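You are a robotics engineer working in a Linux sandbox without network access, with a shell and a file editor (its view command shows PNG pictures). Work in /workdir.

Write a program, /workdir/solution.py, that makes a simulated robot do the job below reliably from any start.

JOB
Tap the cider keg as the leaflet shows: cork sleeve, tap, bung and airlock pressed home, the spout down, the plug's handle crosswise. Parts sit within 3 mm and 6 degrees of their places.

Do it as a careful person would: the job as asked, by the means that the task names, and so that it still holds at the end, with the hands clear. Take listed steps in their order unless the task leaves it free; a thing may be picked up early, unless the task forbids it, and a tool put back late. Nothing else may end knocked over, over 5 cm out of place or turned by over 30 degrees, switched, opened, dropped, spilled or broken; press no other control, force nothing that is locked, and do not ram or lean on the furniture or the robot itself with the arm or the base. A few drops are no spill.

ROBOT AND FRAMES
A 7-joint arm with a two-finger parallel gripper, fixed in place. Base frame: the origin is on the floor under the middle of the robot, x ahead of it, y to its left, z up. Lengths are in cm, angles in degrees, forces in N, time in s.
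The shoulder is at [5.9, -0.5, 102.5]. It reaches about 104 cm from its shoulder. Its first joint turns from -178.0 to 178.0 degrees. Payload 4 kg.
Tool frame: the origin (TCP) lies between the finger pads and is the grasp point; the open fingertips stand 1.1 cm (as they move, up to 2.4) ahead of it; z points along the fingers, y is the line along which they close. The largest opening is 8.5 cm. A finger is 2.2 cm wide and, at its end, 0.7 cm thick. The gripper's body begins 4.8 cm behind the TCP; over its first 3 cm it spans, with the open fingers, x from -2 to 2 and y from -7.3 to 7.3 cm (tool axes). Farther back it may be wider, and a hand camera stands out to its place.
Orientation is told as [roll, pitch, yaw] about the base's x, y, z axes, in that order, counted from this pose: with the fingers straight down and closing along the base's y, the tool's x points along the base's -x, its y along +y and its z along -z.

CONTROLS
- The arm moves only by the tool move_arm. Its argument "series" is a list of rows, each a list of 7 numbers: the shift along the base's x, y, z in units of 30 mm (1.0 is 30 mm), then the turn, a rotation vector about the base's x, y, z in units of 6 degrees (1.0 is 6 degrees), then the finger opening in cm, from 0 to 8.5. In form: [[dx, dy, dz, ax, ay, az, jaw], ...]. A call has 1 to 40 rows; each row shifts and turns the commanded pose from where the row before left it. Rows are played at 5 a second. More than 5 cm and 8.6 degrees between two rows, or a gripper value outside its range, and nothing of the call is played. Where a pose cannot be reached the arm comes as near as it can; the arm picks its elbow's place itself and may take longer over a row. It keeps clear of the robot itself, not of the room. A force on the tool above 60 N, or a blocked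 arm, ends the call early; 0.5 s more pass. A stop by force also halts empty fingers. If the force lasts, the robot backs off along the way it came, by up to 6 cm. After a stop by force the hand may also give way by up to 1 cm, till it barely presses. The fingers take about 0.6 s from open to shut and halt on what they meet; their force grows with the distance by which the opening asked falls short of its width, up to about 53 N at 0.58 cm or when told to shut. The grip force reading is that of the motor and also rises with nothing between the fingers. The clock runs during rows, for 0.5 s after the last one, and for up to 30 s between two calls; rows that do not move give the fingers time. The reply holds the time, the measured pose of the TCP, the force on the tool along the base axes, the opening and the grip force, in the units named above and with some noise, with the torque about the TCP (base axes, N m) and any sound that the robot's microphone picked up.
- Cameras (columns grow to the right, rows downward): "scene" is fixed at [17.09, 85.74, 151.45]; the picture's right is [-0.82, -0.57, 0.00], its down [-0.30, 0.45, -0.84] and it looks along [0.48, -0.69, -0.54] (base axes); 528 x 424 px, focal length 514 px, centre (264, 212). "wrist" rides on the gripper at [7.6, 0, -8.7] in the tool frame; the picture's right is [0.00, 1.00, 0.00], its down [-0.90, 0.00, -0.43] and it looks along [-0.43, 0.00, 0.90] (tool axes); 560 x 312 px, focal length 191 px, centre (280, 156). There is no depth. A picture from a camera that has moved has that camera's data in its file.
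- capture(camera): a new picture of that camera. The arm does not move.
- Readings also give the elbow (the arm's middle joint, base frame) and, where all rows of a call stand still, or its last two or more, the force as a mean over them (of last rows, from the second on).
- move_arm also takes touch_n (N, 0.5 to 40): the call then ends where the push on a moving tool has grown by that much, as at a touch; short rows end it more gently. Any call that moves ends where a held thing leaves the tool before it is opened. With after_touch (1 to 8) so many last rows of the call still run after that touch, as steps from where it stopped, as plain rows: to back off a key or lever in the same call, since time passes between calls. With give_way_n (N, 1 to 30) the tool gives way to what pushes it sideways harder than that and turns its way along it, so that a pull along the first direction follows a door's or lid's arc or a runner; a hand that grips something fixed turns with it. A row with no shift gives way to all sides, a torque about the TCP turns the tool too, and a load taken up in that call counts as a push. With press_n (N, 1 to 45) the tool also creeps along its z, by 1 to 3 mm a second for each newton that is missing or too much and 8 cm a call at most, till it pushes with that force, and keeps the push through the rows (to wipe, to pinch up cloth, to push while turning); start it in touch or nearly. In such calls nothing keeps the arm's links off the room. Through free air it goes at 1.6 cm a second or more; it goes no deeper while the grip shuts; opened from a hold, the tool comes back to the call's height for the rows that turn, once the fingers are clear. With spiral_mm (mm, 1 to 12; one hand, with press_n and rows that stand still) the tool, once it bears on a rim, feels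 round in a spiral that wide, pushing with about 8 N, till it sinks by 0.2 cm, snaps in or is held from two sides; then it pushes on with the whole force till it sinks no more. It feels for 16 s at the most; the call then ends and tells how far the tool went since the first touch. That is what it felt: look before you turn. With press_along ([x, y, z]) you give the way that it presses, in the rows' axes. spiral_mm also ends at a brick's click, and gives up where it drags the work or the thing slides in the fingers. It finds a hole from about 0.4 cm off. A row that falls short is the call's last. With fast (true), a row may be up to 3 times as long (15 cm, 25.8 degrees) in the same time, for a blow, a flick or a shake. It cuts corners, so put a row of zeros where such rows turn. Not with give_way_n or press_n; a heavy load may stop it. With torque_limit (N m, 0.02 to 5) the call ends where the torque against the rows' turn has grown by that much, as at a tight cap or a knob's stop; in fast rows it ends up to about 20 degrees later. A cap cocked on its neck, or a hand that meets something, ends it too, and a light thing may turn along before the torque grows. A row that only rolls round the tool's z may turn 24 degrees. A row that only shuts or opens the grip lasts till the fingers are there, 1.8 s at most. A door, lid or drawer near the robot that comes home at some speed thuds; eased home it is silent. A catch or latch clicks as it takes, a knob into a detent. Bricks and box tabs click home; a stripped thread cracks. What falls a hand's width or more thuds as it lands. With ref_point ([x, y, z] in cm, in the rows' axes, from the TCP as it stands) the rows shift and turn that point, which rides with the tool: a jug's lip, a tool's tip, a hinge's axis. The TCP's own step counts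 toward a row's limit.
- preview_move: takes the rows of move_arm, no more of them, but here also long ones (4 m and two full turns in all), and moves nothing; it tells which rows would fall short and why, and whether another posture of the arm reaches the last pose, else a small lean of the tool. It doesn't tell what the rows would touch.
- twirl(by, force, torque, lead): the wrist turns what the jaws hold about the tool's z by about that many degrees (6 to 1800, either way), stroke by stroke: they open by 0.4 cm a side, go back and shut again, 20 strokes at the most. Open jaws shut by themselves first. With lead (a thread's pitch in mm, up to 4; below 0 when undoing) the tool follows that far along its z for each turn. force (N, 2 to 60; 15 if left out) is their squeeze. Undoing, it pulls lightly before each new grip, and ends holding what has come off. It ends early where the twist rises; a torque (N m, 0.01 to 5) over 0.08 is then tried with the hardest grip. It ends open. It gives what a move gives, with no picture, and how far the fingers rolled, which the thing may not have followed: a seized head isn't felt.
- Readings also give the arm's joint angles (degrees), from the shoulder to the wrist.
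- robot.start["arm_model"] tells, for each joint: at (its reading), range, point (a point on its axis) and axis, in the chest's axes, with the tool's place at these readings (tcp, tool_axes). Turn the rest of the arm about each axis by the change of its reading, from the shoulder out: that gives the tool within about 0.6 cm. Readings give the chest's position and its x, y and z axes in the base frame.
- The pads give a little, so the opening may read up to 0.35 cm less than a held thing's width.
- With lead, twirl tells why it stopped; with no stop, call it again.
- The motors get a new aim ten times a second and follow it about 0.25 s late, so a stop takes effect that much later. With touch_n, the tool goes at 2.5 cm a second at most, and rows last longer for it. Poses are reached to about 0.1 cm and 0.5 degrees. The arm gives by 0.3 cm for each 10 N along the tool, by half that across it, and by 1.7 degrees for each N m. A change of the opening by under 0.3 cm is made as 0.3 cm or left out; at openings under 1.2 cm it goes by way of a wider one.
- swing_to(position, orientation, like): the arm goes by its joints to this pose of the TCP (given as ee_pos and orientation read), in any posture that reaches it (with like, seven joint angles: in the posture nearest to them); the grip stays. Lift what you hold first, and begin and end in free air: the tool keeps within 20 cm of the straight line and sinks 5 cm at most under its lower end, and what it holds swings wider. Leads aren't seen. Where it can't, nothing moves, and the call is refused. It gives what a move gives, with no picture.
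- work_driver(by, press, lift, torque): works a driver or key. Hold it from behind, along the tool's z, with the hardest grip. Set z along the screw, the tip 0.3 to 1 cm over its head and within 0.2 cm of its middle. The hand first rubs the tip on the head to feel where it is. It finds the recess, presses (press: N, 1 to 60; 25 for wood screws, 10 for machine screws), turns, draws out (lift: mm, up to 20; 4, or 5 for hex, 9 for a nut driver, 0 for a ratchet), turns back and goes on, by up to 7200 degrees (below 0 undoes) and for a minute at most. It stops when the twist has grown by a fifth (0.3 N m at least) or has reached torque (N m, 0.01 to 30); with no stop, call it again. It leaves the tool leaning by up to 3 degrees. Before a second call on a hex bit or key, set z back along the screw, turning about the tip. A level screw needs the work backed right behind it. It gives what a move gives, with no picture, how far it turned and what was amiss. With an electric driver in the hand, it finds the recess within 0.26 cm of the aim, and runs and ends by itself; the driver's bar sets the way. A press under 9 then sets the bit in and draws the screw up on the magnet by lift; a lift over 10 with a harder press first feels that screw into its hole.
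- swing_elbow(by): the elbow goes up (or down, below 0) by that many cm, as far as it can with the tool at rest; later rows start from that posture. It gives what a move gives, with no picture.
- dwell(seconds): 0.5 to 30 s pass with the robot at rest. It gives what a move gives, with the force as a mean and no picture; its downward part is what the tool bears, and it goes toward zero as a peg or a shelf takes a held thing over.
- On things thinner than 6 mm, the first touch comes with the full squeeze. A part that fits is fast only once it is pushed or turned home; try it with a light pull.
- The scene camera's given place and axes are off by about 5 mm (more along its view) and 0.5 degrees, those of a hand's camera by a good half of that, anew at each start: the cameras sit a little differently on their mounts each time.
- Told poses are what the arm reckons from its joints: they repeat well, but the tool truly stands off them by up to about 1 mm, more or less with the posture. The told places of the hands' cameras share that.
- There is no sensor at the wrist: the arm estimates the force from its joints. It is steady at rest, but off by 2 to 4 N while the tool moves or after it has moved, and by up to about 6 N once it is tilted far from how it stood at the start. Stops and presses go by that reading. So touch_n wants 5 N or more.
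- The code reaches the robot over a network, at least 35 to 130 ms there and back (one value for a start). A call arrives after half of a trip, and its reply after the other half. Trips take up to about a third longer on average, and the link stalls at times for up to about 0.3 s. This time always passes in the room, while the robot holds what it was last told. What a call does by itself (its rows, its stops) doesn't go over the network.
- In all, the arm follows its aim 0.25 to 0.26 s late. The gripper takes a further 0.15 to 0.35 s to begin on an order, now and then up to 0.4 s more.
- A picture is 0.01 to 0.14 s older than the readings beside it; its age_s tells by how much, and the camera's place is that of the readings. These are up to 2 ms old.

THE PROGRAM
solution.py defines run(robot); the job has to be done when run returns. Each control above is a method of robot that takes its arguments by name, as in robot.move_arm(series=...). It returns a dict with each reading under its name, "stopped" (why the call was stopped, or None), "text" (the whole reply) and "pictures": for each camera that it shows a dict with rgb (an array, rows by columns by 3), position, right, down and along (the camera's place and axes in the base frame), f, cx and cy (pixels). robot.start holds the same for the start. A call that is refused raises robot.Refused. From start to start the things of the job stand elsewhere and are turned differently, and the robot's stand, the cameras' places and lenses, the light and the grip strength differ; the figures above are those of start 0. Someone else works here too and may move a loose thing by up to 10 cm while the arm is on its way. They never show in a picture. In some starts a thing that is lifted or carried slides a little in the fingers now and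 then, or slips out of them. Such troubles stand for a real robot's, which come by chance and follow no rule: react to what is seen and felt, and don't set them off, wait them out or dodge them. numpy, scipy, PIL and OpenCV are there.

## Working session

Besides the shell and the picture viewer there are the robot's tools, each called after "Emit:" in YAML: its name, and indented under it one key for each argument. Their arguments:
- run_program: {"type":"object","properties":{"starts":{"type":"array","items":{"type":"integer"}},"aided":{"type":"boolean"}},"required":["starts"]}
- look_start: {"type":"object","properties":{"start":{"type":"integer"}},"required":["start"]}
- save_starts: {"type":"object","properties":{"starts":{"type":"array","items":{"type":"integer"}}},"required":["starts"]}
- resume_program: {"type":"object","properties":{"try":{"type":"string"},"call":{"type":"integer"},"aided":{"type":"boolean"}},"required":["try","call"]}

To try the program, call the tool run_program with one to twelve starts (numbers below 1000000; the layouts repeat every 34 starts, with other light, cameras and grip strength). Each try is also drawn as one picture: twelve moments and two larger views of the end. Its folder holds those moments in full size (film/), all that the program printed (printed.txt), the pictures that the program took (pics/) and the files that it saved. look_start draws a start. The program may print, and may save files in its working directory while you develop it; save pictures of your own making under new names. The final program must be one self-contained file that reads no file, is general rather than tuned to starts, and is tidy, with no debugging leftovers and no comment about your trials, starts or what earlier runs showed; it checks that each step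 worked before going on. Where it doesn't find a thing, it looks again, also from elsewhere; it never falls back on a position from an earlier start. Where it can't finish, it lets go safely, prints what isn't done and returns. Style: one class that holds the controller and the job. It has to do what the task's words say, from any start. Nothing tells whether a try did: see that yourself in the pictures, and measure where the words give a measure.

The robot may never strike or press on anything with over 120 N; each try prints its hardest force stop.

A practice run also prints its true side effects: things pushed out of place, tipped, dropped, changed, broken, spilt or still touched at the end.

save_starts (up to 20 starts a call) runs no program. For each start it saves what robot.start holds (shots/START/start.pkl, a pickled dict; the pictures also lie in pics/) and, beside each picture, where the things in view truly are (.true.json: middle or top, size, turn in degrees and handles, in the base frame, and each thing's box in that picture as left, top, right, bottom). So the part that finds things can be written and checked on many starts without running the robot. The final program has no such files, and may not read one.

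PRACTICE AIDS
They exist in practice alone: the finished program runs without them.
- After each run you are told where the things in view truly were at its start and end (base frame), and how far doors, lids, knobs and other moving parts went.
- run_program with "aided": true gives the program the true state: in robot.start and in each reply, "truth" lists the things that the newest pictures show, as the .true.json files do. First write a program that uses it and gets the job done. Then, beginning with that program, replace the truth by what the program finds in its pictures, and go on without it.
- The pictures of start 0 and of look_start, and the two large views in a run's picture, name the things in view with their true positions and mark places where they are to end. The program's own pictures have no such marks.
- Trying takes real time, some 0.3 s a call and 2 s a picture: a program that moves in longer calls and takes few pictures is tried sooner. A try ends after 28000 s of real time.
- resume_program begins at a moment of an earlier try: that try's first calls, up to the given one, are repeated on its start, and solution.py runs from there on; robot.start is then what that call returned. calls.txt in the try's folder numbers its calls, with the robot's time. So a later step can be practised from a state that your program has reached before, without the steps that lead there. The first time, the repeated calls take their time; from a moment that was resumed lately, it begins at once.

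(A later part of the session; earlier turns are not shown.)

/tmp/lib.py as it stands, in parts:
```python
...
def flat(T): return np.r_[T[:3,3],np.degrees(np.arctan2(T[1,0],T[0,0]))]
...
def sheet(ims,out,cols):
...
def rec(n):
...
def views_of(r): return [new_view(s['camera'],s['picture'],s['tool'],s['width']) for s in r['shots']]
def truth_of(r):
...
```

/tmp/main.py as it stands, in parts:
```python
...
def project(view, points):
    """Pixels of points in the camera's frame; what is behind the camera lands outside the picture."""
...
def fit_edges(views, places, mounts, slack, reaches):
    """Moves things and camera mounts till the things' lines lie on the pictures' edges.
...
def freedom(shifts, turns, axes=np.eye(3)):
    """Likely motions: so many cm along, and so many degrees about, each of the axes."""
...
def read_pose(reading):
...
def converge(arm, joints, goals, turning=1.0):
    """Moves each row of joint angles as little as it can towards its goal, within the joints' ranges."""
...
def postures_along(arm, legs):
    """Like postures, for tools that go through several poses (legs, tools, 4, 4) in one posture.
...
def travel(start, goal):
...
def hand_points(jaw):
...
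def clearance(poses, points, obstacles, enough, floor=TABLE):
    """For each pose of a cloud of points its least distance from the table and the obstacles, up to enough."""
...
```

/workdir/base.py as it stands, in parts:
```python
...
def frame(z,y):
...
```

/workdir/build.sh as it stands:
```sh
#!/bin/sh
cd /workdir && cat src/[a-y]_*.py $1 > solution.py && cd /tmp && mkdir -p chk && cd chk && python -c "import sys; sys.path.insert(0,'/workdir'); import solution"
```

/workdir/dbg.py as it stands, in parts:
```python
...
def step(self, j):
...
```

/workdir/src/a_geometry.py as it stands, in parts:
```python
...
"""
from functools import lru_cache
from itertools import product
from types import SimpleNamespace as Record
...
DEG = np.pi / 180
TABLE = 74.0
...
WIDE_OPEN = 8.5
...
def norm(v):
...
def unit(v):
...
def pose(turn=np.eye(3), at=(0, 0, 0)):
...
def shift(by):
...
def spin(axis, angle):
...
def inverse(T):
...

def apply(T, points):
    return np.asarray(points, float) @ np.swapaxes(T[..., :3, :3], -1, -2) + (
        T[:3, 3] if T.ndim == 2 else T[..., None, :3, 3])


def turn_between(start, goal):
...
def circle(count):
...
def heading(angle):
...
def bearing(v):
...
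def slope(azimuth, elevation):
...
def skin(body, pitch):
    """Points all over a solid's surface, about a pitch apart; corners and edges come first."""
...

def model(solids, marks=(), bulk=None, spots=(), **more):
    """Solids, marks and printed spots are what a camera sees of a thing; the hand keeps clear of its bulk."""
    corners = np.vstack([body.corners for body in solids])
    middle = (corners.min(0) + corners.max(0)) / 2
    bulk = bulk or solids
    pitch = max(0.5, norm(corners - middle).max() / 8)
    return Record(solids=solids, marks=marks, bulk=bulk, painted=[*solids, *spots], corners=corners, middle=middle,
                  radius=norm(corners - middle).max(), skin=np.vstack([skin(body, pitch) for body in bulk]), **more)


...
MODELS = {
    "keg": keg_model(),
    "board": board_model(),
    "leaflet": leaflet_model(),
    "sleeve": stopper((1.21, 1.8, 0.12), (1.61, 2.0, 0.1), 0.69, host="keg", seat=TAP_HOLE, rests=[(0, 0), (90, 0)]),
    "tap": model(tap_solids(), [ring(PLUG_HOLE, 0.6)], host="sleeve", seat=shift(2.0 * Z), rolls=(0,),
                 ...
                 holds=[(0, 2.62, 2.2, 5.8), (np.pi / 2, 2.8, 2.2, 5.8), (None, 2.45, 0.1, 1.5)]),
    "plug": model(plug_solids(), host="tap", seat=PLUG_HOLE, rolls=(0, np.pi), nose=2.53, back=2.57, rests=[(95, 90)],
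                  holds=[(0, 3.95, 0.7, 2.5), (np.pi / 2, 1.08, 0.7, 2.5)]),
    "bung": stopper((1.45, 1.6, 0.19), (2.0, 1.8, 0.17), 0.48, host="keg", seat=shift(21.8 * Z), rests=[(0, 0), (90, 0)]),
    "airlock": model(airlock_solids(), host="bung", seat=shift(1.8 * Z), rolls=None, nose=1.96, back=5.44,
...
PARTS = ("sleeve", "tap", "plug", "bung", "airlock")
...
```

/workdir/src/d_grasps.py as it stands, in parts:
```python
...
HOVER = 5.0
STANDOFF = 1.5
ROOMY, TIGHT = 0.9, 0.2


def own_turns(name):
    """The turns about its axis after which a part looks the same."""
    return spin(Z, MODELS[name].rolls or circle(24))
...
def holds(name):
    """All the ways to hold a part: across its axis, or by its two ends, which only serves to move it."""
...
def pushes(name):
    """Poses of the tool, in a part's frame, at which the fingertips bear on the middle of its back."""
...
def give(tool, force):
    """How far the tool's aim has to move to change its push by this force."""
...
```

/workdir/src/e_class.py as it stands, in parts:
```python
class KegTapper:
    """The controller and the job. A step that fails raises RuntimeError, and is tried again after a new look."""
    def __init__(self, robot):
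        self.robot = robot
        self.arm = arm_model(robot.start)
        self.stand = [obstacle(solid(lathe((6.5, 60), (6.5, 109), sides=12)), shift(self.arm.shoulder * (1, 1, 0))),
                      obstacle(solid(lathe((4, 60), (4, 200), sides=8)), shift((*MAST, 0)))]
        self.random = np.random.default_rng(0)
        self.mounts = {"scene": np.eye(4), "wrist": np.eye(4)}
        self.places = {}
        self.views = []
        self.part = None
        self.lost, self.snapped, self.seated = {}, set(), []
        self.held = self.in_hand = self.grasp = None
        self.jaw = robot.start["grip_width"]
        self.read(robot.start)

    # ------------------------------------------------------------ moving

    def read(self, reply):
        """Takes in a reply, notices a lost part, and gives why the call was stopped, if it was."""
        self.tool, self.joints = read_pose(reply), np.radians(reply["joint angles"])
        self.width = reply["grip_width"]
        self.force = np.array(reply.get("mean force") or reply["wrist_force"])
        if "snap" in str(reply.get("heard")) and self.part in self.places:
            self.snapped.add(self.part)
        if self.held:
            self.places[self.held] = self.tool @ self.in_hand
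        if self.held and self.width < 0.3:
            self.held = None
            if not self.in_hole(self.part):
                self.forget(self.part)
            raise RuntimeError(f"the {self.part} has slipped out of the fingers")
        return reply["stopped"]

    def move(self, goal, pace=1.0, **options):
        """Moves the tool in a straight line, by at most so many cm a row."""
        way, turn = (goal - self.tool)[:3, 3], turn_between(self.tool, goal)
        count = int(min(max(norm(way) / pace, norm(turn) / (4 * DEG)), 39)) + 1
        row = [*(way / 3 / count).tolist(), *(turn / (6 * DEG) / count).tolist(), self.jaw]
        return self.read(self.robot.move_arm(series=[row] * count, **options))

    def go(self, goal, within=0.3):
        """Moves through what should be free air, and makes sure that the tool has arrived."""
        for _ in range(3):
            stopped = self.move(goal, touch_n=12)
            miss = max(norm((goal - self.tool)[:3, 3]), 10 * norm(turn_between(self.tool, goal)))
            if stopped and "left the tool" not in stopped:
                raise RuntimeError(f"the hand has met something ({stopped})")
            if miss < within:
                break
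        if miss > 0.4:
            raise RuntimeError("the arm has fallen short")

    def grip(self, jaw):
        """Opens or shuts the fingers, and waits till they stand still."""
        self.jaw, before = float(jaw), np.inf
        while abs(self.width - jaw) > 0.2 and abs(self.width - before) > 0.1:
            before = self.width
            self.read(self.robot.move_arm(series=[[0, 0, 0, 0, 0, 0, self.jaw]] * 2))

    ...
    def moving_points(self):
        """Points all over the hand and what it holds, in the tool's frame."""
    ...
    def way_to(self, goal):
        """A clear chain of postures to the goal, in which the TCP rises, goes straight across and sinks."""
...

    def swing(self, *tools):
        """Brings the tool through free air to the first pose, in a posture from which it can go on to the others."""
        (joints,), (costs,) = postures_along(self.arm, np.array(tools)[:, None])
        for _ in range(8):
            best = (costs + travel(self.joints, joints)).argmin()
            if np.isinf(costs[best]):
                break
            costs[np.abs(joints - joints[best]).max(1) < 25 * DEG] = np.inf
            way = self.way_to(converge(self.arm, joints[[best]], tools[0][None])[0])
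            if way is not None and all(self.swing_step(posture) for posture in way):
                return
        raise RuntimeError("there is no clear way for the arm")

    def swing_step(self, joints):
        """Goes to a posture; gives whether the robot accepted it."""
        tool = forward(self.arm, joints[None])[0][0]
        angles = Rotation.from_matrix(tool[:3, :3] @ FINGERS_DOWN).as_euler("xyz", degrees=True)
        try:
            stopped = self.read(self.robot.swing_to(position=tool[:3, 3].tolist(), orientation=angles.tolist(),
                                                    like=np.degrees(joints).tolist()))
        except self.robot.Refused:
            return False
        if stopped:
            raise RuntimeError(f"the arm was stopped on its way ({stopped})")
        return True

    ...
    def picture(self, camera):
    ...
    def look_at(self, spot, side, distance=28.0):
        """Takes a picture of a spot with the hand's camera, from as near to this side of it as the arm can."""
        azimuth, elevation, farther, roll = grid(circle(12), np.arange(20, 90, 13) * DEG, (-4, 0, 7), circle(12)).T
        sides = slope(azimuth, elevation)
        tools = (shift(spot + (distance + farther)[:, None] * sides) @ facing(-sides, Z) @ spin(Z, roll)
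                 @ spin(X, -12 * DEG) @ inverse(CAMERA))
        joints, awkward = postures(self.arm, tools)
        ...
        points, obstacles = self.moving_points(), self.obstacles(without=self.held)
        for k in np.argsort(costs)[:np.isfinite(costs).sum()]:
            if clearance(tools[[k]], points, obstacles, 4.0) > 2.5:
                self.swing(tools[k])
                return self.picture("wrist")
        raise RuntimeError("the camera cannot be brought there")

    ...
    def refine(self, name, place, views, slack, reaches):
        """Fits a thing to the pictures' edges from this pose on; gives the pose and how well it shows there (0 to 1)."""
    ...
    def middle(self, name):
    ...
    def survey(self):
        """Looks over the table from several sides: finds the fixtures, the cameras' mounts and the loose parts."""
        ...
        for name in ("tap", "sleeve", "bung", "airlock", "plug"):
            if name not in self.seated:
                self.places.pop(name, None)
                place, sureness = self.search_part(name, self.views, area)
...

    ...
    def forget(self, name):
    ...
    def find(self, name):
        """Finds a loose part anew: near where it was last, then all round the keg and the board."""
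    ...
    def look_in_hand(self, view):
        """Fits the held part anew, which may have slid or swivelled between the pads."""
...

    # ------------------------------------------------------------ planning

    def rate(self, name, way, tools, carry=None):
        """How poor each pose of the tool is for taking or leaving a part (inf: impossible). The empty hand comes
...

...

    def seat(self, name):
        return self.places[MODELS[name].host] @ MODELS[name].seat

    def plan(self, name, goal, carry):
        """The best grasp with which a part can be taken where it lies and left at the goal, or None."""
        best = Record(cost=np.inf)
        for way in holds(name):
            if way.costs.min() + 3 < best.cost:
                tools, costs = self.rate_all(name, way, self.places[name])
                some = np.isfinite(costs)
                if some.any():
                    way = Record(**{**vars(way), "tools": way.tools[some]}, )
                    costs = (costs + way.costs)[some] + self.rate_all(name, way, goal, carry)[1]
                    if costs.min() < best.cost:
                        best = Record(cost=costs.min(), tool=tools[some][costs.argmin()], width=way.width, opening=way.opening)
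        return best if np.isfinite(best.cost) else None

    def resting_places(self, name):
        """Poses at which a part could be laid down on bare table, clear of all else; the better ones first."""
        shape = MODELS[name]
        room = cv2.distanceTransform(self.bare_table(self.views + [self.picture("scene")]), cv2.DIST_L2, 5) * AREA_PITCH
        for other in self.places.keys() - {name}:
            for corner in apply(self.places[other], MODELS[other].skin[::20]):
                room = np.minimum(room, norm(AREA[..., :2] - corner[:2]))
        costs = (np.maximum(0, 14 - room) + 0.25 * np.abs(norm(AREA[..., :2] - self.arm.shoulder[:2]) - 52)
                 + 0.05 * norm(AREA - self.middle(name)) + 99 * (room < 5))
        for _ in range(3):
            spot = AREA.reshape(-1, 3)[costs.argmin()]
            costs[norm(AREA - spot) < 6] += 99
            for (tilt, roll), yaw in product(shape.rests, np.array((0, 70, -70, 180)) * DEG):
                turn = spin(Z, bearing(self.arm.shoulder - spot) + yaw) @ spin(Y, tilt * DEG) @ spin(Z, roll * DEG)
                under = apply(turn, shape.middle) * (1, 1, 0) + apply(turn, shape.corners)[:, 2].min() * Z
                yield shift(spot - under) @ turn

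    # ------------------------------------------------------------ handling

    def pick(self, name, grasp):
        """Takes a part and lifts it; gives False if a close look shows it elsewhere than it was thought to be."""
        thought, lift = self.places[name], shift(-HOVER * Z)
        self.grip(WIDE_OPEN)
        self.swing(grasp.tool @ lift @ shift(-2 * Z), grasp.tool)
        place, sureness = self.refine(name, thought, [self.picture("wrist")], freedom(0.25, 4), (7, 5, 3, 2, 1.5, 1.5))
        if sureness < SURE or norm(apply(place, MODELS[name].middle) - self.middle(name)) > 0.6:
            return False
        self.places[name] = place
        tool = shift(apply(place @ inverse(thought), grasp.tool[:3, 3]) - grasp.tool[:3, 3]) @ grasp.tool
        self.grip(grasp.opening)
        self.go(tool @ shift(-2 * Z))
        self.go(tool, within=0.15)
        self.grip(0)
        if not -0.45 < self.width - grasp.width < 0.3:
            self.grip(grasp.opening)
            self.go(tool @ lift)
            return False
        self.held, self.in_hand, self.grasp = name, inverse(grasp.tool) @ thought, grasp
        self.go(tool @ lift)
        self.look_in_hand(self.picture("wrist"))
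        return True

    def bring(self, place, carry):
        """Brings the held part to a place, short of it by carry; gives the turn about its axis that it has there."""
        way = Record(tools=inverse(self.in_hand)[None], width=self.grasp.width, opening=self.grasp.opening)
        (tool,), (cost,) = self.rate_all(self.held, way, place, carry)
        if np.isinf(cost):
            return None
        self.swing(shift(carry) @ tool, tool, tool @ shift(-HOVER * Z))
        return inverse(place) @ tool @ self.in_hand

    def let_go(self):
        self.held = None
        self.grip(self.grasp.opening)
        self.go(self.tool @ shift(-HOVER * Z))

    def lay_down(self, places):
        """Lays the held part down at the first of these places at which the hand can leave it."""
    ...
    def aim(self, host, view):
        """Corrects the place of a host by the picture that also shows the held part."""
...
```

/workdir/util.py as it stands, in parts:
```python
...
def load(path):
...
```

```bash
cd /workdir; cp -r src src_v1; python - <<'EOF'
import re
p='/workdir/src/e_class.py'; s=open(p).read()
def between(a,b): 
    i=s.index(a); j=s.index(b,i); return s[i:j]
def sub(a,b,n=1):
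    global s
    assert s.count(a)>=1,a
    s=s.replace(a,b) if n==0 else s.replace(a,b,n)

sub(between("        self.part = None\n","    # ------------------------------------------------------------ moving"),
'''        self.part = None
        self.lost, self.snapped, self.shaken, self.seated = {}, set(), set(), []
        self.held = self.in_hand = self.grasp = None
        self.jaw = robot.start["grip_width"]
        self.rest, self.strain = np.zeros(3), np.zeros(3)
        self.read(robot.start)

''')
sub(between("    def read(self","    def grip(self"),
'''    def read(self, reply):
        """Takes in a reply, notices a snap or a lost part, and gives why the call was stopped, if it was."""
        self.tool, self.joints = read_pose(reply), np.radians(reply["joint angles"])
        self.width = reply["grip_width"]
        self.force = np.array(reply.get("mean force") or reply["wrist_force"])
        if "snap" in str(reply.get("heard")):
            self.snapped.add(self.part)
        if "pop" in str(reply.get("heard")):
            self.shaken.update(self.seated)
        if self.held:
            self.places[self.held] = self.tool @ self.in_hand
        if self.held and (self.width < 0.5 or "left the tool" in str(reply["stopped"])):
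            name, self.held = self.held, None
            if not self.in_hole(name):
                self.forget(name)
            raise RuntimeError(f"the {name} has slipped out of the fingers")
        return reply["stopped"]

    def move(self, goal, pace=1.0, **options):
        """Moves the tool in a straight line, by at most so many cm a row; keeps count of how far it lags its aim."""
        way, turn = (goal - self.tool)[:3, 3], turn_between(self.tool, goal)
        count = int(min(max(norm(way) / pace, norm(turn) / (4 * DEG)), 39)) + 1
        row = [*(way / 3 / count).tolist(), *(turn / (6 * DEG) / count).tolist(), self.jaw]
        stopped = self.read(self.robot.move_arm(series=[row] * count, **options))
        self.strain = np.zeros(3) if stopped else self.strain + (goal - self.tool)[:3, 3]
        return stopped

    def go(self, goal, within=0.3):
        """Moves through what should be free air, and makes sure that the tool has arrived."""
        for _ in range(3):
            stopped = self.move(goal, touch_n=12)
            if stopped:
                raise RuntimeError(f"the hand has met something ({stopped})")
            miss = max(norm((goal - self.tool)[:3, 3]), 10 * norm(turn_between(self.tool, goal)))
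            if miss < within:
                break
        if miss > 0.4:
            raise RuntimeError("the arm has fallen short")

    def touch(self, goal):
        """Moves slowly towards the goal till the tool meets something; pushes count from the force before it."""
        self.rest, self.strain = self.force, np.zeros(3)
        self.move(goal, pace=0.25, touch_n=7)

    def push(self, axis, limit, distance):
        """Pushes along the axis, harder each step and giving way sideways, till the part snaps in, the force
        reaches the limit or the tool has gone that far."""
        start, snapped = self.tool[:3, 3], len(self.snapped)
        for _ in range(25):
            force = self.rest - self.force
            if len(self.snapped) > snapped or force @ axis > limit or (self.tool[:3, 3] - start) @ axis > distance:
                break
            wanted = min(max(force @ axis, 3) + 5, limit + 3) * axis
            if self.move(shift(give(self.tool, wanted - force)) @ self.tool, pace=0.3):
                break

    def ease(self):
        """Takes the push off, all but a trace, so that the tool stays where it is."""
        if norm(self.strain) > 0.3:
            self.move(shift(0.15 * unit(self.strain) - self.strain) @ self.tool, pace=0.5)

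''')
sub(between("    def swing(self","    def swing_step"),
'''    def reach(self, *tools):
        """Brings the tool through free air to the first pose, in a posture from which it can go on to the others.
        Gives whether there was a clear way."""
        (joints,), (costs,) = postures_along(self.arm, np.array(tools)[:, None])
        for _ in range(8):
            best = (costs + travel(self.joints, joints)).argmin()
            if np.isinf(costs[best]):
                break
            costs[np.abs(joints - joints[best]).max(1) < 25 * DEG] = np.inf
            way = self.way_to(converge(self.arm, joints[[best]], tools[0][None])[0])
            if way is not None and all(self.swing_step(posture) for posture in way):
                return True
        return False

    def swing(self, *tools):
        if not self.reach(*tools):
            raise RuntimeError("there is no clear way for the arm")

''')
sub('''        for k in np.argsort(costs)[:np.isfinite(costs).sum()]:
            if clearance(tools[[k]], points, obstacles, 4.0) > 2.5:
                self.swing(tools[k])
                return self.picture("wrist")
''','''        free = (tool for tool in tools[np.argsort(costs)[:np.isfinite(costs).sum()]]
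                if clearance(tool[None], points, obstacles, 4.0) > 2.5)
        if any(self.reach(tool) for tool in islice(free, 0, 20, 5)):
            return self.picture("wrist")
''')
sub('''            if name not in self.seated:
                self.places.pop(name, None)''','''            if name not in self.seated and not self.in_hole(name):
                self.places.pop(name, None)''')
sub(between("    def rate(self","    def resting_places"),
'''    def seat(self, name):
        return self.places[MODELS[name].host] @ MODELS[name].seat

    def height(self, name):
        """How far a part stands out of its seat."""
        return apply(inverse(self.seat(name)), self.places[name][:3, 3])[2]

    def in_hole(self, name):
        if name not in self.places or MODELS[name].host not in ("keg", *self.seated):
            return False
        offset = apply(inverse(self.seat(name)), self.places[name][:3, 3])
        return norm(offset[:2]) < 0.8 and -1.5 < offset[2] < MODELS[name].nose - 0.6

    def passage(self, name):
        """The motions away from its seat that a part goes through as it is put in; the farthest comes first."""
        shape = MODELS[name]
        steps = [shift(height * Z) for height in (shape.nose + STANDOFF, shape.nose / 2, -0.3)]
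        twists = [spin(Z, side * shape.twists * TWIST) for side in (-1, 1) if shape.twists]
        return [about(self.seat(name), step) for step in steps + twists]

    def rate(self, name, way, tools, motions):
        """How poor each pose of the tool is for taking or leaving a part (inf: impossible). The empty hand comes
        and goes along its z axis; with the part it goes through the motions."""
        backs = [tools @ shift(-back * Z) for back in (HOVER, 2, 0)]
        carried = [motion @ tools for motion in motions]
        joints, awkward = postures_along(self.arm, [tools, backs[0], *carried[:1], *carried[3:]])
        costs = (awkward + 0.5 * travel(self.joints, joints)).min(1) + 1.5 * (1 + tools[:, 2, 2])
        gaps, obstacles = np.full(len(tools), ROOMY), self.obstacles(without=name)
        for legs, jaw in ((backs[::-1], way.opening), ([tools] + carried, way.width)):
            for poses in legs:
                alive = np.isfinite(costs) & (gaps > TIGHT)
                gaps[alive] = np.minimum(gaps[alive], clearance(poses[alive], hand_points(jaw), obstacles, ROOMY))
        return np.where(gaps > TIGHT, costs + 4 * (1 - gaps / ROOMY), np.inf)

    def rate_all(self, name, way, place, motions):
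        """For each grasp of a way to hold, the best pose of the tool at a part's place, and how poor it is."""
        tools = place @ own_turns(name)[:, None] @ way.tools
        costs = self.rate(name, way, tools.reshape(-1, 4, 4), motions).reshape(tools.shape[:2])
        return tools[costs.argmin(0), np.arange(len(way.tools))], costs.min(0)

    def plan(self, name, goal, motions):
        """The best grasp with which a part can be taken where it is and left at the goal, or None."""
        best, way_out = Record(cost=np.inf), self.passage(name)[:2] if self.in_hole(name) else []
        for way in holds(name):
            if way.costs.min() + 3 < best.cost:
                tools, costs = self.rate_all(name, way, self.places[name], way_out)
                some = np.isfinite(costs)
                if some.any():
                    fewer = Record(tools=way.tools[some], width=way.width, opening=way.opening)
                    costs = (costs + way.costs)[some] + self.rate_all(name, fewer, goal, motions)[1]
                    if costs.min() < best.cost:
                        best = Record(cost=costs.min(), tool=tools[some][costs.argmin()], width=way.width,
                                      opening=way.opening)
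        return best if np.isfinite(best.cost) else None

''')
i=s.index("    # ------------------------------------------------------------ handling")
s=s[:i]+'''    # ------------------------------------------------------------ handling

    def pick(self, name, grasp):
        """Takes a part and lifts it; gives False if it turns out to be elsewhere than it was thought to be."""
        thought, lift = self.places[name], shift(-HOVER * Z)
        self.grip(WIDE_OPEN)
        self.swing(grasp.tool @ lift @ shift(-2 * Z), grasp.tool)
        place, sureness = self.refine(name, thought, [self.picture("wrist")], freedom(0.25, 4), (7, 5, 3, 2, 1.5, 1.5))
        if self.in_hole(name):
            place = thought
        elif sureness < SURE or norm(apply(place, MODELS[name].middle) - self.middle(name)) > 0.6:
            return False
        self.places[name] = place
        tool = shift(apply(place @ inverse(thought), grasp.tool[:3, 3]) - grasp.tool[:3, 3]) @ grasp.tool
        self.grip(grasp.opening)
        self.go(tool @ shift(-2 * Z))
        self.go(tool, within=0.15)
        self.grip(0)
        if not -0.45 < self.width - grasp.width < 0.3:
            self.grip(grasp.opening)
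            self.go(tool @ lift)
            return False
        self.held, self.in_hand, self.grasp = name, inverse(grasp.tool) @ thought, grasp
        if self.in_hole(name):
            self.draw_out()
        else:
            self.go(tool @ lift)
        self.look_in_hand(self.picture("wrist"))
        return True

    def draw_out(self):
        """Pulls the held part straight out of its hole."""
        name = self.held
        out = self.seat(name)[:3, 2]
        self.rest, self.strain = self.force, np.zeros(3)
        self.push(out, 30, MODELS[name].nose - self.height(name))
        self.ease()
        self.snapped.discard(name)
        self.go(shift(STANDOFF * out) @ self.tool)

    def bring(self, place, motions):
        """Brings the held part near a place, short of it by the first motion. Gives the turn about its axis that
        it is to have there, or None if the hand could not leave it at that place."""
        way = Record(tools=inverse(self.in_hand)[None], width=self.grasp.width, opening=self.grasp.opening)
        (tool,), (cost,) = self.rate_all(self.held, way, place, motions)
        if np.isinf(cost) or not self.reach(*(motion @ tool for motion in motions), tool @ shift(-HOVER * Z)):
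            return None
        return inverse(place) @ tool @ self.in_hand

    def let_go(self):
        self.held = None
        self.grip(self.grasp.opening)
        self.go(self.tool @ shift(-HOVER * Z))

    def lay_down(self, places):
        """Lays the held part down at the first of these places at which the hand can leave it."""
        for place in places:
            turn = self.bring(place, LOWERING)
            if turn is not None:
                self.look_in_hand(self.picture("wrist"))
                tool = place @ turn @ inverse(self.in_hand)
                self.go(shift(2 * Z) @ tool)
                self.touch(shift(-0.15 * Z) @ tool)
                self.ease()
                self.let_go()
                return
        raise RuntimeError(f"there is no place to lay the {self.held} down")

    def fetch(self, name):
        """Takes a part so that it can be put in; one that lies badly for that is first laid down elsewhere."""
        for _ in range(8):
            if name not in self.places:
                self.find(name)
            grasp = self.plan(name, self.seat(name), self.passage(name))
            rests = [] if grasp else list(self.resting_places(name))
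            while not grasp and rests:
                grasp = self.plan(name, rests[0], LOWERING)
                rests = rests if grasp else rests[1:]
            if not grasp:
                raise RuntimeError(f"the hand cannot get at the {name}")
            if not self.pick(name, grasp):
                self.forget(name)
            elif rests:
                self.lay_down(rests)
            else:
                return
        raise RuntimeError(f"the {name} could not be taken")

    # ------------------------------------------------------------ fitting

    def enter(self, name):
        """Starts the held part into its hole; where it meets the rim, it is tried a little to each side."""
        shape, inward = MODELS[name], -self.seat(name)[:3, 2]
        turn = self.bring(self.seat(name), self.passage(name))
        if turn is None:
            raise RuntimeError(f"the {name} cannot be put in as it is held")

        def tool_at(offset):
            return self.seat(name) @ shift(offset) @ spin(Z, -shape.twists * TWIST) @ turn @ inverse(self.in_hand)

        for aside in [np.zeros(3), *(0.22 * heading(circle(6)[[0, 3, 1, 4, 2, 5]])), *(0.45 * heading(circle(9)))]:
            self.go(tool_at((shape.nose + STANDOFF) * Z))
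            view = self.picture("wrist")
            self.look_in_hand(view)
            self.look_at_host(view)
            self.go(tool_at(aside + (shape.nose + 0.5) * Z), within=0.15)
            self.touch(tool_at(aside - 0.1 * Z))
            self.push(inward, SLIDING_PUSH, self.height(name) - shape.nose + 0.8)
            if self.in_hole(name):
                return
            self.ease()
        self.go(shift(-STANDOFF * inward) @ self.tool)
        raise RuntimeError(f"the {name} does not go into its hole")

    def twist_in(self, name):
        """A stopper that drops in loosely is drawn back, turned a little and tried again, till it bites."""
        seat = self.seat(name)
        for left in range(2 * MODELS[name].twists, -1, -1):
            self.push(-seat[:3, 2], SLIDING_PUSH, self.height(name) - 0.3)
            if self.height(name) > 0.35 or name in self.snapped or not left:
                return
            self.ease()
            axis = pose(seat[:3, :3], self.places[name][:3, 3])
            self.move(about(axis, shift(1.1 * Z)) @ self.tool, pace=0.5)
            self.move(about(axis, spin(Z, TWIST)) @ self.tool)
            self.touch(about(axis, shift(-1.1 * Z)) @ self.tool)

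    def put_in(self, name):
        """Fetches a part, puts it into its hole and pushes it as hard as the grip allows."""
        if not self.held and not (name in self.snapped and self.in_hole(name)):
            self.fetch(name)
        if self.held:
            self.enter(name)
            if MODELS[name].twists:
                self.twist_in(name)
            if name not in self.snapped:
                self.push(-self.seat(name)[:3, 2], HELD_PUSH, max(self.height(name), 0.15) + 0.25)
            self.ease()
            self.let_go()

    def press(self, name):
        """Presses a part home with the fingertips, which bear more than the grip does."""
        way, seat = pushes(name), self.seat(name)
        out = seat[:3, 2]
        tools, costs = self.rate_all(name, way, pose(seat[:3, :3], self.places[name][:3, 3]), [shift(2.5 * out)])
        if np.isinf(costs).all():
            raise RuntimeError(f"the fingertips cannot get at the {name}")
        tool = tools[(costs + way.costs).argmin()]
        self.grip(way.opening)
        self.swing(shift(2.5 * out) @ tool, tool)
        self.go(shift(0.7 * out) @ tool, within=0.15)
        self.touch(shift(-0.5 * out) @ tool)
        self.push(-out, FIRM_PUSH, max(self.height(name), 0) + 0.6)
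        self.ease()
        self.go(shift(2.5 * out) @ self.tool)

    def sits_right(self, name):
        """Looks at a part in its hole from two sides, and measures it against its seat."""
        shape, seat = MODELS[name], self.seat(name)
        spot, front = apply(seat, shape.middle), bearing(-self.places["keg"][:3, 0])
        self.grip(WIDE_OPEN)
        views = [self.look_at(spot, slope(front + side * DEG, 35 * DEG), 17) for side in (-60, 60)]
        slack = {name: freedom((0.1, 0.1, 0.6), (2, 2, 8 if shape.rolls else 0)), "wrist": freedom(0.05, 0.1),
                 shape.host: freedom(0, 0)}
        fits = [fit_edges(views, {**self.places, name: seat @ shift(out * Z)}, self.mounts, slack, (5, 3, 2, 1.5, 1.5))
                for out in (0, 0.5, 1)]
        places, _, support = max(fits, key=lambda fit: fit[2][name])
        self.places[name] = places[name]
        offset, angle = norm((places[name] - seat)[:3, 3]), norm(turn_between(seat, places[name]))
        return support[name] > 0.35 and offset < (0.3 if name in self.snapped else 0.2) and angle < 6 * DEG

    def drive_home(self, name):
        """Presses a part that is in its hole till it has snapped and is seen to sit right; gives whether it does."""
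        for left in (2, 1, 0):
            if self.sits_right(name) and (name in self.snapped or not MODELS[name].snaps):
                return True
            if left:
                self.press(name)
        return False

    # ------------------------------------------------------------ the job

    def back_off(self):
        """Takes the hand, with what it holds, a little away from whatever it has met."""
        self.ease()
        if self.held and self.in_hole(self.held) and self.held not in self.snapped:
            self.draw_out()
        elif self.held and self.in_hole(self.held):
            self.let_go()
        else:
            ways = [self.tool @ shift(-3 * Z), shift(3 * Z) @ self.tool, self.tool]
            gaps = clearance(np.array(ways), self.moving_points(), self.obstacles(without=self.held), 2.0)
            self.move(ways[gaps.argmax()], touch_n=12)

    def start_afresh(self):
        """Frees the hand and looks over the table again."""
        self.back_off()
        if self.held:
            self.lay_down(self.resting_places(self.held))
        self.survey()

    def attempt(self, step, *arguments):
        """Does a step. After a failure it starts afresh, unless only the part has got lost, and tries again."""
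        trouble = None
        for tries in range(8):
            try:
                if trouble and (self.part in self.places or tries % 3 == 0):
                    self.start_afresh()
                return step(*arguments)
            except RuntimeError as error:
                trouble = error
        raise trouble

    def fit(self, name):
        self.part = name
        for _ in range(3):
            self.attempt(self.put_in, name)
            if self.attempt(self.drive_home, name):
                self.seated.append(name)
                return
            self.snapped.discard(name)
        raise RuntimeError(f"the {name} does not sit right")

    def confirm(self, name):
        """Makes sure that a part has stayed home while the later ones were put in."""
        self.part = name
        if name in self.shaken:
            self.attempt(self.press, name)
        if not self.attempt(self.drive_home, name):
            self.seated.remove(name)
            raise RuntimeError(f"the {name} has not stayed home")

    def withdraw(self):
        """Lets go of what is still held, on the table if it can, and takes the hand clear."""
        with suppress(RuntimeError):
            if self.held:
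                self.attempt(self.start_afresh)
        with suppress(RuntimeError):
            if self.held:
                self.move(shift((TABLE - self.tool[2, 3]) * Z) @ self.tool, touch_n=7)
                self.let_go()
            self.swing(read_pose(self.robot.start))

    def run(self):
        try:
            self.attempt(self.survey)
            for name in PARTS:
                self.fit(name)
            for name in PARTS[:-1]:
                self.confirm(name)
        except RuntimeError as trouble:
            print(f"Not done: {', '.join(name for name in PARTS if name not in self.seated)}: {trouble}.")
        else:
            print("The keg is tapped.")
        self.withdraw()


def run(robot):
    KegTapper(robot).run()
'''
sub('''    # ------------------------------------------------------------ planning
''','''    def look_at_host(self, view):
        """Corrects the place of the held part's host by the picture that shows them both."""
        slack = {MODELS[self.held].host: freedom(0.06, 0.1)}
        self.places = fit_edges([view], self.places, self.mounts, slack, (4, 3, 2, 1.5))[0]

    # ------------------------------------------------------------ planning
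''')
open(p,'w').write(s)

p='/workdir/src/a_geometry.py'; s=open(p).read()
sub("from functools import lru_cache\nfrom itertools import product","from contextlib import suppress\nfrom functools import lru_cache\nfrom itertools import islice, product")
sub('''def apply(T''','''def about(place, motion):
    """A motion that is given in the frame of a place, in the base frame."""
    return place @ motion @ inverse(place)


def apply(T''')
sub("def model(solids, marks=(), bulk=None, spots=(), **more):","def model(solids, marks=(), bulk=None, spots=(), snaps=True, twists=0, **more):")
sub("radius=norm(corners - middle).max(), skin=np.vstack([skin(body, pitch) for body in bulk]), **more)","radius=norm(corners - middle).max(), skin=np.vstack([skin(body, pitch) for body in bulk]),\n                  snaps=snaps, twists=twists, **more)")
sub("back=2.57, rests=[(95, 90)],\n                  holds=[(0, 3.95, 0.7, 2.5), (np.pi / 2, 1.08, 0.7, 2.5)]),","back=2.57, rests=[(95, 90)],\n                  holds=[(0, 3.95, 0.7, 2.5), (np.pi / 2, 1.08, 0.7, 2.5)], snaps=False),")
sub('0.48, host="keg", seat=shift(21.8 * Z), rests=[(0, 0), (90, 0)]),','0.52, host="keg", seat=shift(21.8 * Z), rests=[(0, 0), (90, 0)],\n                    twists=2),')
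open(p,'w').write(s)
p='/workdir/src/d_grasps.py'; s=open(p).read()
sub("ROOMY, TIGHT = 0.9, 0.2\n","ROOMY, TIGHT = 0.9, 0.2\nTWIST = 18 * DEG\nLOWERING = [shift(3 * Z), shift(1.5 * Z)]\nSLIDING_PUSH, HELD_PUSH, FIRM_PUSH = 18, 33, 48\n")
open(p,'w').write(s)
EOF
./build.sh dbg.py; python -c "
import pickle; P=pickle.load(open('/tmp/parts.pkl','rb')); print(type(P), list(P)[:5]); k=list(P)[0]; print(type(P[k]), list(P[k]) if isinstance(P[k],dict) else [type(x) for x in P[k]])"; cat /tmp/t_part.py | head -40
```

```text
<class 'dict'> [34, 35, 36, 37, 38]
<class 'dict'> ['keg', 'board', 'leaflet', 'tap', 'sleeve', 'bung', 'airlock', 'plug']
from lib import *
from multiprocessing import Pool
CAL=pickle.load(open('/tmp/cal.pkl','rb'))
def one(n,dbg=False):
    if CAL[n] is None: return f"{n} no data",None
    r=rec(n); k=KegTapper(Record(start=r['start'])); V=views_of(r); tr=truth_of(r); t0=time.time()
    k.places,k.mounts=CAL[n]; k.places=dict(k.places); out=[]
    area=grid(np.arange(10,110,.75),np.arange(-100,100,.75),[0]); area=area[norm(area[:,:2]-k.places['board'][:2,3])<40]
    for name in ('tap','sleeve','bung','airlock','plug'):
        if dbg: print(name,tr[name])
        T,q=k.search_part(name,V[2:6]+V[:1],area)
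        if T is None: out.append(name+' NONE'); continue
        k.places.update({name:T} if q>.55 else {})
        e=apply(T,MODELS[name].middle)-tr[name]['centre']; tilt=np.degrees(np.arccos(T[2,2]))
        out.append(f"{name[:3]} {norm(e):.2f} t{tilt:.0f}/{tr[name]['tilt']} q{q:.2f}"+(' !!' if norm(e)>.4 or abs(tilt-tr[name]['tilt'])>10 else ''))
    return f"{n} {time.time()-t0:.0f}s "+' | '.join(out),k.places
if __name__=='__main__':
    if len(sys.argv)>1: print(one(int(sys.argv[1]),True)[0]); sys.exit()
    with Pool(2) as p: out=p.map(one,range(34,68),1)
    for o in out: print(o[0])
    pickle.dump({n:o[1] for n,o in zip(range(34,68),out)},open('/tmp/parts.pkl','wb'))
```

```bash
cd /tmp; cat > t_plan.py <<'EOF'
from lib import *
from multiprocessing import Pool
CAL=pickle.load(open('/tmp/cal.pkl','rb')); P=pickle.load(open('/tmp/parts.pkl','rb'))
def setup(n):
    r=rec(n); k=KegTapper(Record(start=r['start'])); V=views_of(r); k.places=dict(P[n]); k.mounts=CAL[n][1]; k.views=V[2:6]+V[:1]; k.picture=lambda c: V[0]
    return k
def one(n):
    if P[n] is None: return f"{n} no data"
    k=setup(n); out=[]; t0=time.time()
    for name in PARTS:
        g=k.plan(name,k.seat(name),k.passage(name)); tag=''
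        if not g:
            tag='RELOC '
            for i,rest in enumerate(k.resting_places(name)):
                g=k.plan(name,rest,LOWERING)
                if g:
                    k.places[name]=rest; g2=k.plan(name,k.seat(name),k.passage(name)); tag+=f'{i} then {g2 and round(g2.cost,1)} '; break
        out.append(f"{name[:3]} {tag}"+(f"{g.cost:.1f} w{g.width:.1f} l{np.degrees(np.arccos(-g.tool[2,2])):.0f}" if g else 'NONE!!!'))
        k.places[name]=k.seat(name); k.seated.append(name)
    return f"{n%34:2d} {time.time()-t0:.0f}s "+' | '.join(out)
if __name__=='__main__':
    with Pool(2) as p:
        for o in p.imap(one,[int(a)+34 for a in sys.argv[1:]] or range(34,68)): print(o,flush=True)
EOF
OMP_NUM_THREADS=1 timeout 560 python t_plan.py
```

```text
 0 8s sle 6.3 w3.2 l15 | tap 2.9 w2.6 l15 | plu 2.7 w4.0 l15 | bun 4.3 w4.0 l1 | air 3.2 w3.3 l3
 1 10s sle 6.5 w3.2 l15 | tap 3.9 w2.6 l0 | plu RELOC NONE!!! | bun 4.3 w4.0 l2 | air 2.3 w3.3 l14
 2 4s sle 6.4 w3.2 l14 | tap 2.8 w2.6 l15 | plu 1.6 w4.0 l3 | bun 4.5 w4.0 l3 | air 4.6 w3.3 l16
 3 4s sle 7.4 w3.2 l16 | tap 3.7 w2.6 l0 | plu 2.0 w4.0 l1 | bun 4.6 w4.0 l1 | air 5.9 w3.3 l19
 4 4s sle 6.2 w3.2 l15 | tap 2.6 w2.6 l15 | plu 1.5 w4.0 l1 | bun 4.3 w4.0 l1 | air 2.6 w3.3 l14
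 5 4s sle 6.9 w3.2 l15 | tap 2.1 w2.6 l15 | plu 1.5 w4.0 l1 | bun 8.0 w4.0 l30 | air RELOC 0 then 2.4 4.2 w3.3 l32
 6 4s sle 6.1 w3.2 l12 | tap 3.1 w2.6 l15 | plu 1.7 w4.0 l17 | bun 4.3 w4.0 l3 | air 5.2 w3.3 l5
 7 7s sle 6.7 w3.2 l14 | tap 3.9 w2.6 l2 | plu RELOC NONE!!! | bun 4.3 w4.0 l1 | air 2.6 w3.3 l5
 8 15s sle 7.6 w3.2 l15 | tap RELOC NONE!!! | plu 2.0 w4.0 l0 | bun 4.3 w4.0 l1 | air 2.9 w3.3 l7
 9 5s sle 6.4 w3.2 l15 | tap 3.1 w2.6 l0 | plu 1.7 w4.0 l0 | bun 4.3 w4.0 l0 | air 2.3 w3.3 l13
10 4s sle 7.8 w3.2 l16 | tap 3.0 w2.6 l15 | plu 2.0 w4.0 l16 | bun 7.0 w4.0 l30 | air 3.4 w3.3 l16
11 9s sle 7.0 w3.2 l15 | tap 4.2 w2.6 l0 | plu 1.8 w4.0 l1 | bun 4.4 w4.0 l2 | air RELOC NONE!!!
12 4s sle 6.5 w3.2 l14 | tap 3.0 w2.6 l0 | plu 1.5 w4.0 l1 | bun 4.4 w4.0 l1 | air 2.8 w3.3 l14
13 4s sle 6.8 w3.2 l15 | tap 3.4 w2.6 l1 | plu 2.2 w4.0 l15 | bun 4.3 w4.0 l1 | air 2.8 w3.3 l5
14 4s sle 7.1 w3.2 l15 | tap 3.1 w2.6 l15 | plu 1.6 w4.0 l14 | bun 6.0 w4.0 l15 | air 2.8 w3.3 l6
15 4s sle 6.5 w3.2 l15 | tap 2.8 w2.6 l15 | plu 1.9 w4.0 l18 | bun 4.3 w4.0 l1 | air 2.1 w3.3 l14
16 5s sle 6.5 w3.2 l15 | tap 2.3 w2.6 l15 | plu RELOC NONE!!! | bun 4.4 w4.0 l1 | air 4.2 w3.3 l17multiprocessing.pool.RemoteTraceback: 
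"""
Traceback (most recent call last):
  File "/tmp/t_plan.py", line 11, in one
    g=k.plan(name,k.seat(name),k.passage(name)); tag=''
  File "/tmp/main.py", line 1125, in plan
    tools, costs = self.rate_all(name, way, self.places[name], way_out)
                                            ~~~~~~~~~~~^^^^^^
KeyError: 'airlock'
"""

The above exception was the direct cause of the following exception:

Traceback (most recent call last):
  File "/tmp/t_plan.py", line 23, in <module>
    for o in p.imap(one,[int(a)+34 for a in sys.argv[1:]] or range(34,68)): print(o,flush=True)
             ~~~~~~^^^^^^^^^^^^^^^^^^^^^^^^^^^^^^^^^^^^^^^^^^^^^^^^^^^^^^^
KeyError: 'airlock'
```

```bash
cd /tmp; sed -i 's/^    for name in PARTS:/    for name in PARTS:\n        if name not in k.places: out.append(name+" MISSING"); k.places[name]=k.seat(name); k.seated.append(name); continue/' t_plan.py; OMP_NUM_THREADS=1 timeout 560 python t_plan.py $(seq 17 33)
```

```text
17 7s sle 6.5 w3.2 l15 | tap 3.1 w2.6 l2 | plu 1.6 w4.0 l2 | bun 4.3 w4.0 l2 | airlock MISSING
18 11s sle 6.7 w3.2 l15 | tap 2.9 w2.6 l15 | plu RELOC NONE!!! | bun 4.3 w4.0 l1 | air 6.0 w3.3 l9
53 no data
20 4s sle 7.7 w3.2 l16 | tap 3.2 w2.6 l15 | plu 1.7 w4.0 l1 | bun 5.7 w4.0 l16 | air 3.2 w3.3 l6
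21 4s sle 7.5 w3.2 l16 | tap 3.5 w2.6 l0 | plu 1.9 w4.0 l0 | bun 4.6 w4.0 l0 | air 3.0 w3.3 l8
22 14s sle 7.4 w3.2 l15 | tap RELOC NONE!!! | plu 2.0 w4.0 l1 | bun 4.2 w4.0 l1 | air RELOC 0 then 2.4 4.7 w7.4 l6
23 16s sle 7.8 w3.2 l16 | tap RELOC NONE!!! | plu 2.0 w4.0 l0 | bun RELOC 4 then 9.3 1.9 w4.0 l14 | air 2.6 w3.3 l3
24 8s sle 7.7 w3.2 l17 | tap 2.9 w2.6 l15 | plu RELOC NONE!!! | bun 4.3 w4.0 l2 | air 3.1 w3.3 l7
25 5s sle 6.2 w3.2 l13 | tap 2.7 w2.6 l15 | plu 2.1 w4.0 l15 | bun 5.6 w4.0 l15 | air 2.4 w3.3 l14
26 5s sle 6.9 w3.2 l15 | tap 3.1 w2.6 l1 | plu 1.7 w4.0 l1 | bun 4.6 w4.0 l2 | air 4.0 w3.3 l14
27 5s sle 8.6 w3.2 l16 | tap 2.9 w2.6 l15 | plu 2.1 w4.0 l1 | bun 5.6 w4.0 l16 | air 2.8 w3.3 l6
28 8s sle 6.5 w3.2 l14 | tap 4.2 w2.6 l15 | plu 2.3 w4.0 l14 | bun RELOC 4 then 8.4 3.6 w4.0 l35 | air 3.0 w3.3 l7
29 11s sle 6.1 w3.2 l13 | tap 2.2 w2.6 l15 | plu 1.4 w4.0 l1 | bun 5.6 w4.0 l14 | air RELOC NONE!!!
30 4s sle 6.7 w3.2 l14 | tap 3.6 w2.6 l0 | plu 1.7 w4.0 l1 | bun 4.6 w4.0 l1 | air 3.0 w3.3 l4
31 4s sle 6.8 w3.2 l15 | tap 3.2 w2.6 l0 | plu 2.3 w4.0 l14 | bun 4.3 w4.0 l1 | air 2.3 w3.3 l13
32 5s sle 7.3 w3.2 l17 | tap 4.8 w2.6 l1 | plu 2.0 w4.0 l3 | bun 4.3 w4.0 l5 | air 2.8 w3.3 l6
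33 4s sle 6.5 w3.2 l16 | tap 3.2 w2.6 l0 | plu 1.5 w4.0 l0 | bun 4.4 w4.0 l2 | air 2.4 w3.3 l12
```

```bash
cd /tmp; cat > t_see.py <<'EOF'
from t_plan import *
ims=[]
for a in sys.argv[1:]:
    n,name=a.split(':'); n=int(n)+34; r=rec(n); k=setup(n); tr=truth_of(r)
    c=np.array(tr[name]['centre'])
    print(n-34,name,tr[name]['centre'],tr[name]['yaw'],tr[name]['tilt'],'keg',flat(k.places['keg']),'in keg',apply(inverse(k.places['keg']),c),'in board',apply(inverse(k.places['board']),c),'board',flat(k.places['board']),'axis',k.places[name][:3,2] if name in k.places else None,'sh',k.arm.shoulder)
    best=None
    for s,v in list(zip(r['shots'],views_of(r)))[2:6]:
        q=apply(inverse(v.told),c); p=project(v,q)
        if 40<p[0]<520 and 40<p[1]<290:
            rr=11*v.f/q[2]; kk=200/rr; M=np.array([[kk,0,200-kk*p[0]],[0,kk,200-kk*p[1]]]); im=cv2.warpAffine(s['picture']['rgb'],M,(400,400),flags=cv2.INTER_CUBIC)
            sc=(apply(inverse(v.told),c+Z)-q)[2]
            if best is None or sc<best[0]: best=(sc,im)
    im=best[1] if best else np.zeros((400,400,3),np.uint8); cv2.putText(im,a,(4,20),0,.7,(255,255,0),2); ims.append(im)
sheet(ims,'/tmp/o.png',4)
EOF
python t_see.py 1:plug 7:plug 16:plug 18:plug 24:plug 8:tap 22:tap 23:tap 11:airlock 29:airlock 17:airlock 23:bung
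```

```text
1 plug [41.5, 23.9, 75.0] 2.0 95 keg [49.52 12.99 74.    0.04] in keg [-8.01 10.92  1.  ] in board [  5.87 -14.84   1.  ] board [37.08 39.24 74.   -5.54] axis [ 0.05 -1.   -0.09] sh [  5.99  -0.01 102.47]
7 plug [44.1, 26.5, 75.5] 88.0 64 keg [49.32 12.98 74.    0.01] in keg [-5.22 13.52  1.5 ] in board [  8.06 -13.44   1.5 ] board [37.47 40.69 74.   -5.89] axis [-0.03 -0.89  0.45] sh [  6.01  -0.   102.46]
16 plug [46.0, 69.2, 76.5] 58.0 0 keg [54.42 27.81 74.   -0.01] in keg [-8.43 41.38  2.5 ] in board [ 1.39 17.14  2.5 ] board [46.15 52.   74.    5.12] axis [-0.01 -0.01  1.  ] sh [  6.    -0.01 102.48]
18 plug [52.2, -7.6, 76.5] -80.0 0 keg [ 69.37 -11.93  74.    -0.07] in keg [-17.18   4.31   2.5 ] in board [ -5.41 -21.41   2.5 ] board [57.3  13.89 74.    0.83] axis [-0.01 -0.    1.  ] sh [  6.01  -0.   102.48]
24 plug [47.4, -5.1, 76.5] 25.0 0 keg [64.49 -7.01 74.    0.06] in keg [-17.09   1.93   2.5 ] in board [ -6.68 -23.06   2.5 ] board [54.1  17.96 74.   -0.04] axis [0. 0. 1.] sh [  6.     0.01 102.48]
8 tap [37.6, 28.2, 78.1] -88.0 90 keg [49.27  7.89 74.   -0.06] in keg [-11.69  20.3    4.1 ] in board [-1.46 -3.96  4.1 ] board [38.9  32.21 74.    2.22] axis [-1.   -0.04 -0.  ] sh [  6.01   0.02 102.48]
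22 tap [35.4, 25.4, 78.1] -87.0 90 keg [49.52  7.91 74.   -0.12] in keg [-14.15  17.46   4.1 ] in board [-1.49 -3.9   4.1 ] board [36.67 29.37 74.    3.28] axis [-1.   -0.06 -0.01] sh [  6.     0.01 102.47]
23 tap [36.3, 25.0, 78.1] -82.0 90 keg [49.17  8.06 74.    0.27] in keg [-12.79  17.     4.1 ] in board [-1.3  -4.08  4.1 ] board [37.06 29.21 74.    7.5 ] axis [-0.99 -0.14  0.01] sh [  5.99  -0.01 102.48]
11 airlock [52.5, 31.8, 75.6] -177.0 88 keg [49.33 13.02 74.    0.08] in keg [ 3.2  18.77  1.6 ] in board [ 9.99 -6.21  1.6 ] board [41.72 36.5  74.    8.29] axis [0.15 0.99 0.03] sh [  6.    -0.01 102.48]
29 airlock [69.1, 17.9, 75.6] -8.0 88 keg [71.72  5.2  74.   45.16] in keg [ 7.16 10.81  1.6 ] in board [  5.61 -14.17   1.6 ] board [54.56 22.46 74.   50.97] axis [0.08 1.   0.02] sh [  5.99  -0.01 102.47]
17 airlock [51.9, 50.1, 75.6] -44.0 88 keg [54.32 13.06 74.    0.18] in keg [-2.31 37.05  1.6 ] in board [10.64 14.5   1.6 ] board [40.19 36.45 74.   -4.35] axis None sh [  6.01  -0.   102.48]
23 bung [28.9, 15.0, 75.8] -26.0 90 keg [49.17  8.06 74.    0.27] in keg [-20.23   7.03   1.8 ] in board [ -9.94 -13.03   1.8 ] board [37.06 29.21 74.    7.5 ] axis [-0.43 -0.9  -0.01] sh [  5.99  -0.01 102.48]
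```

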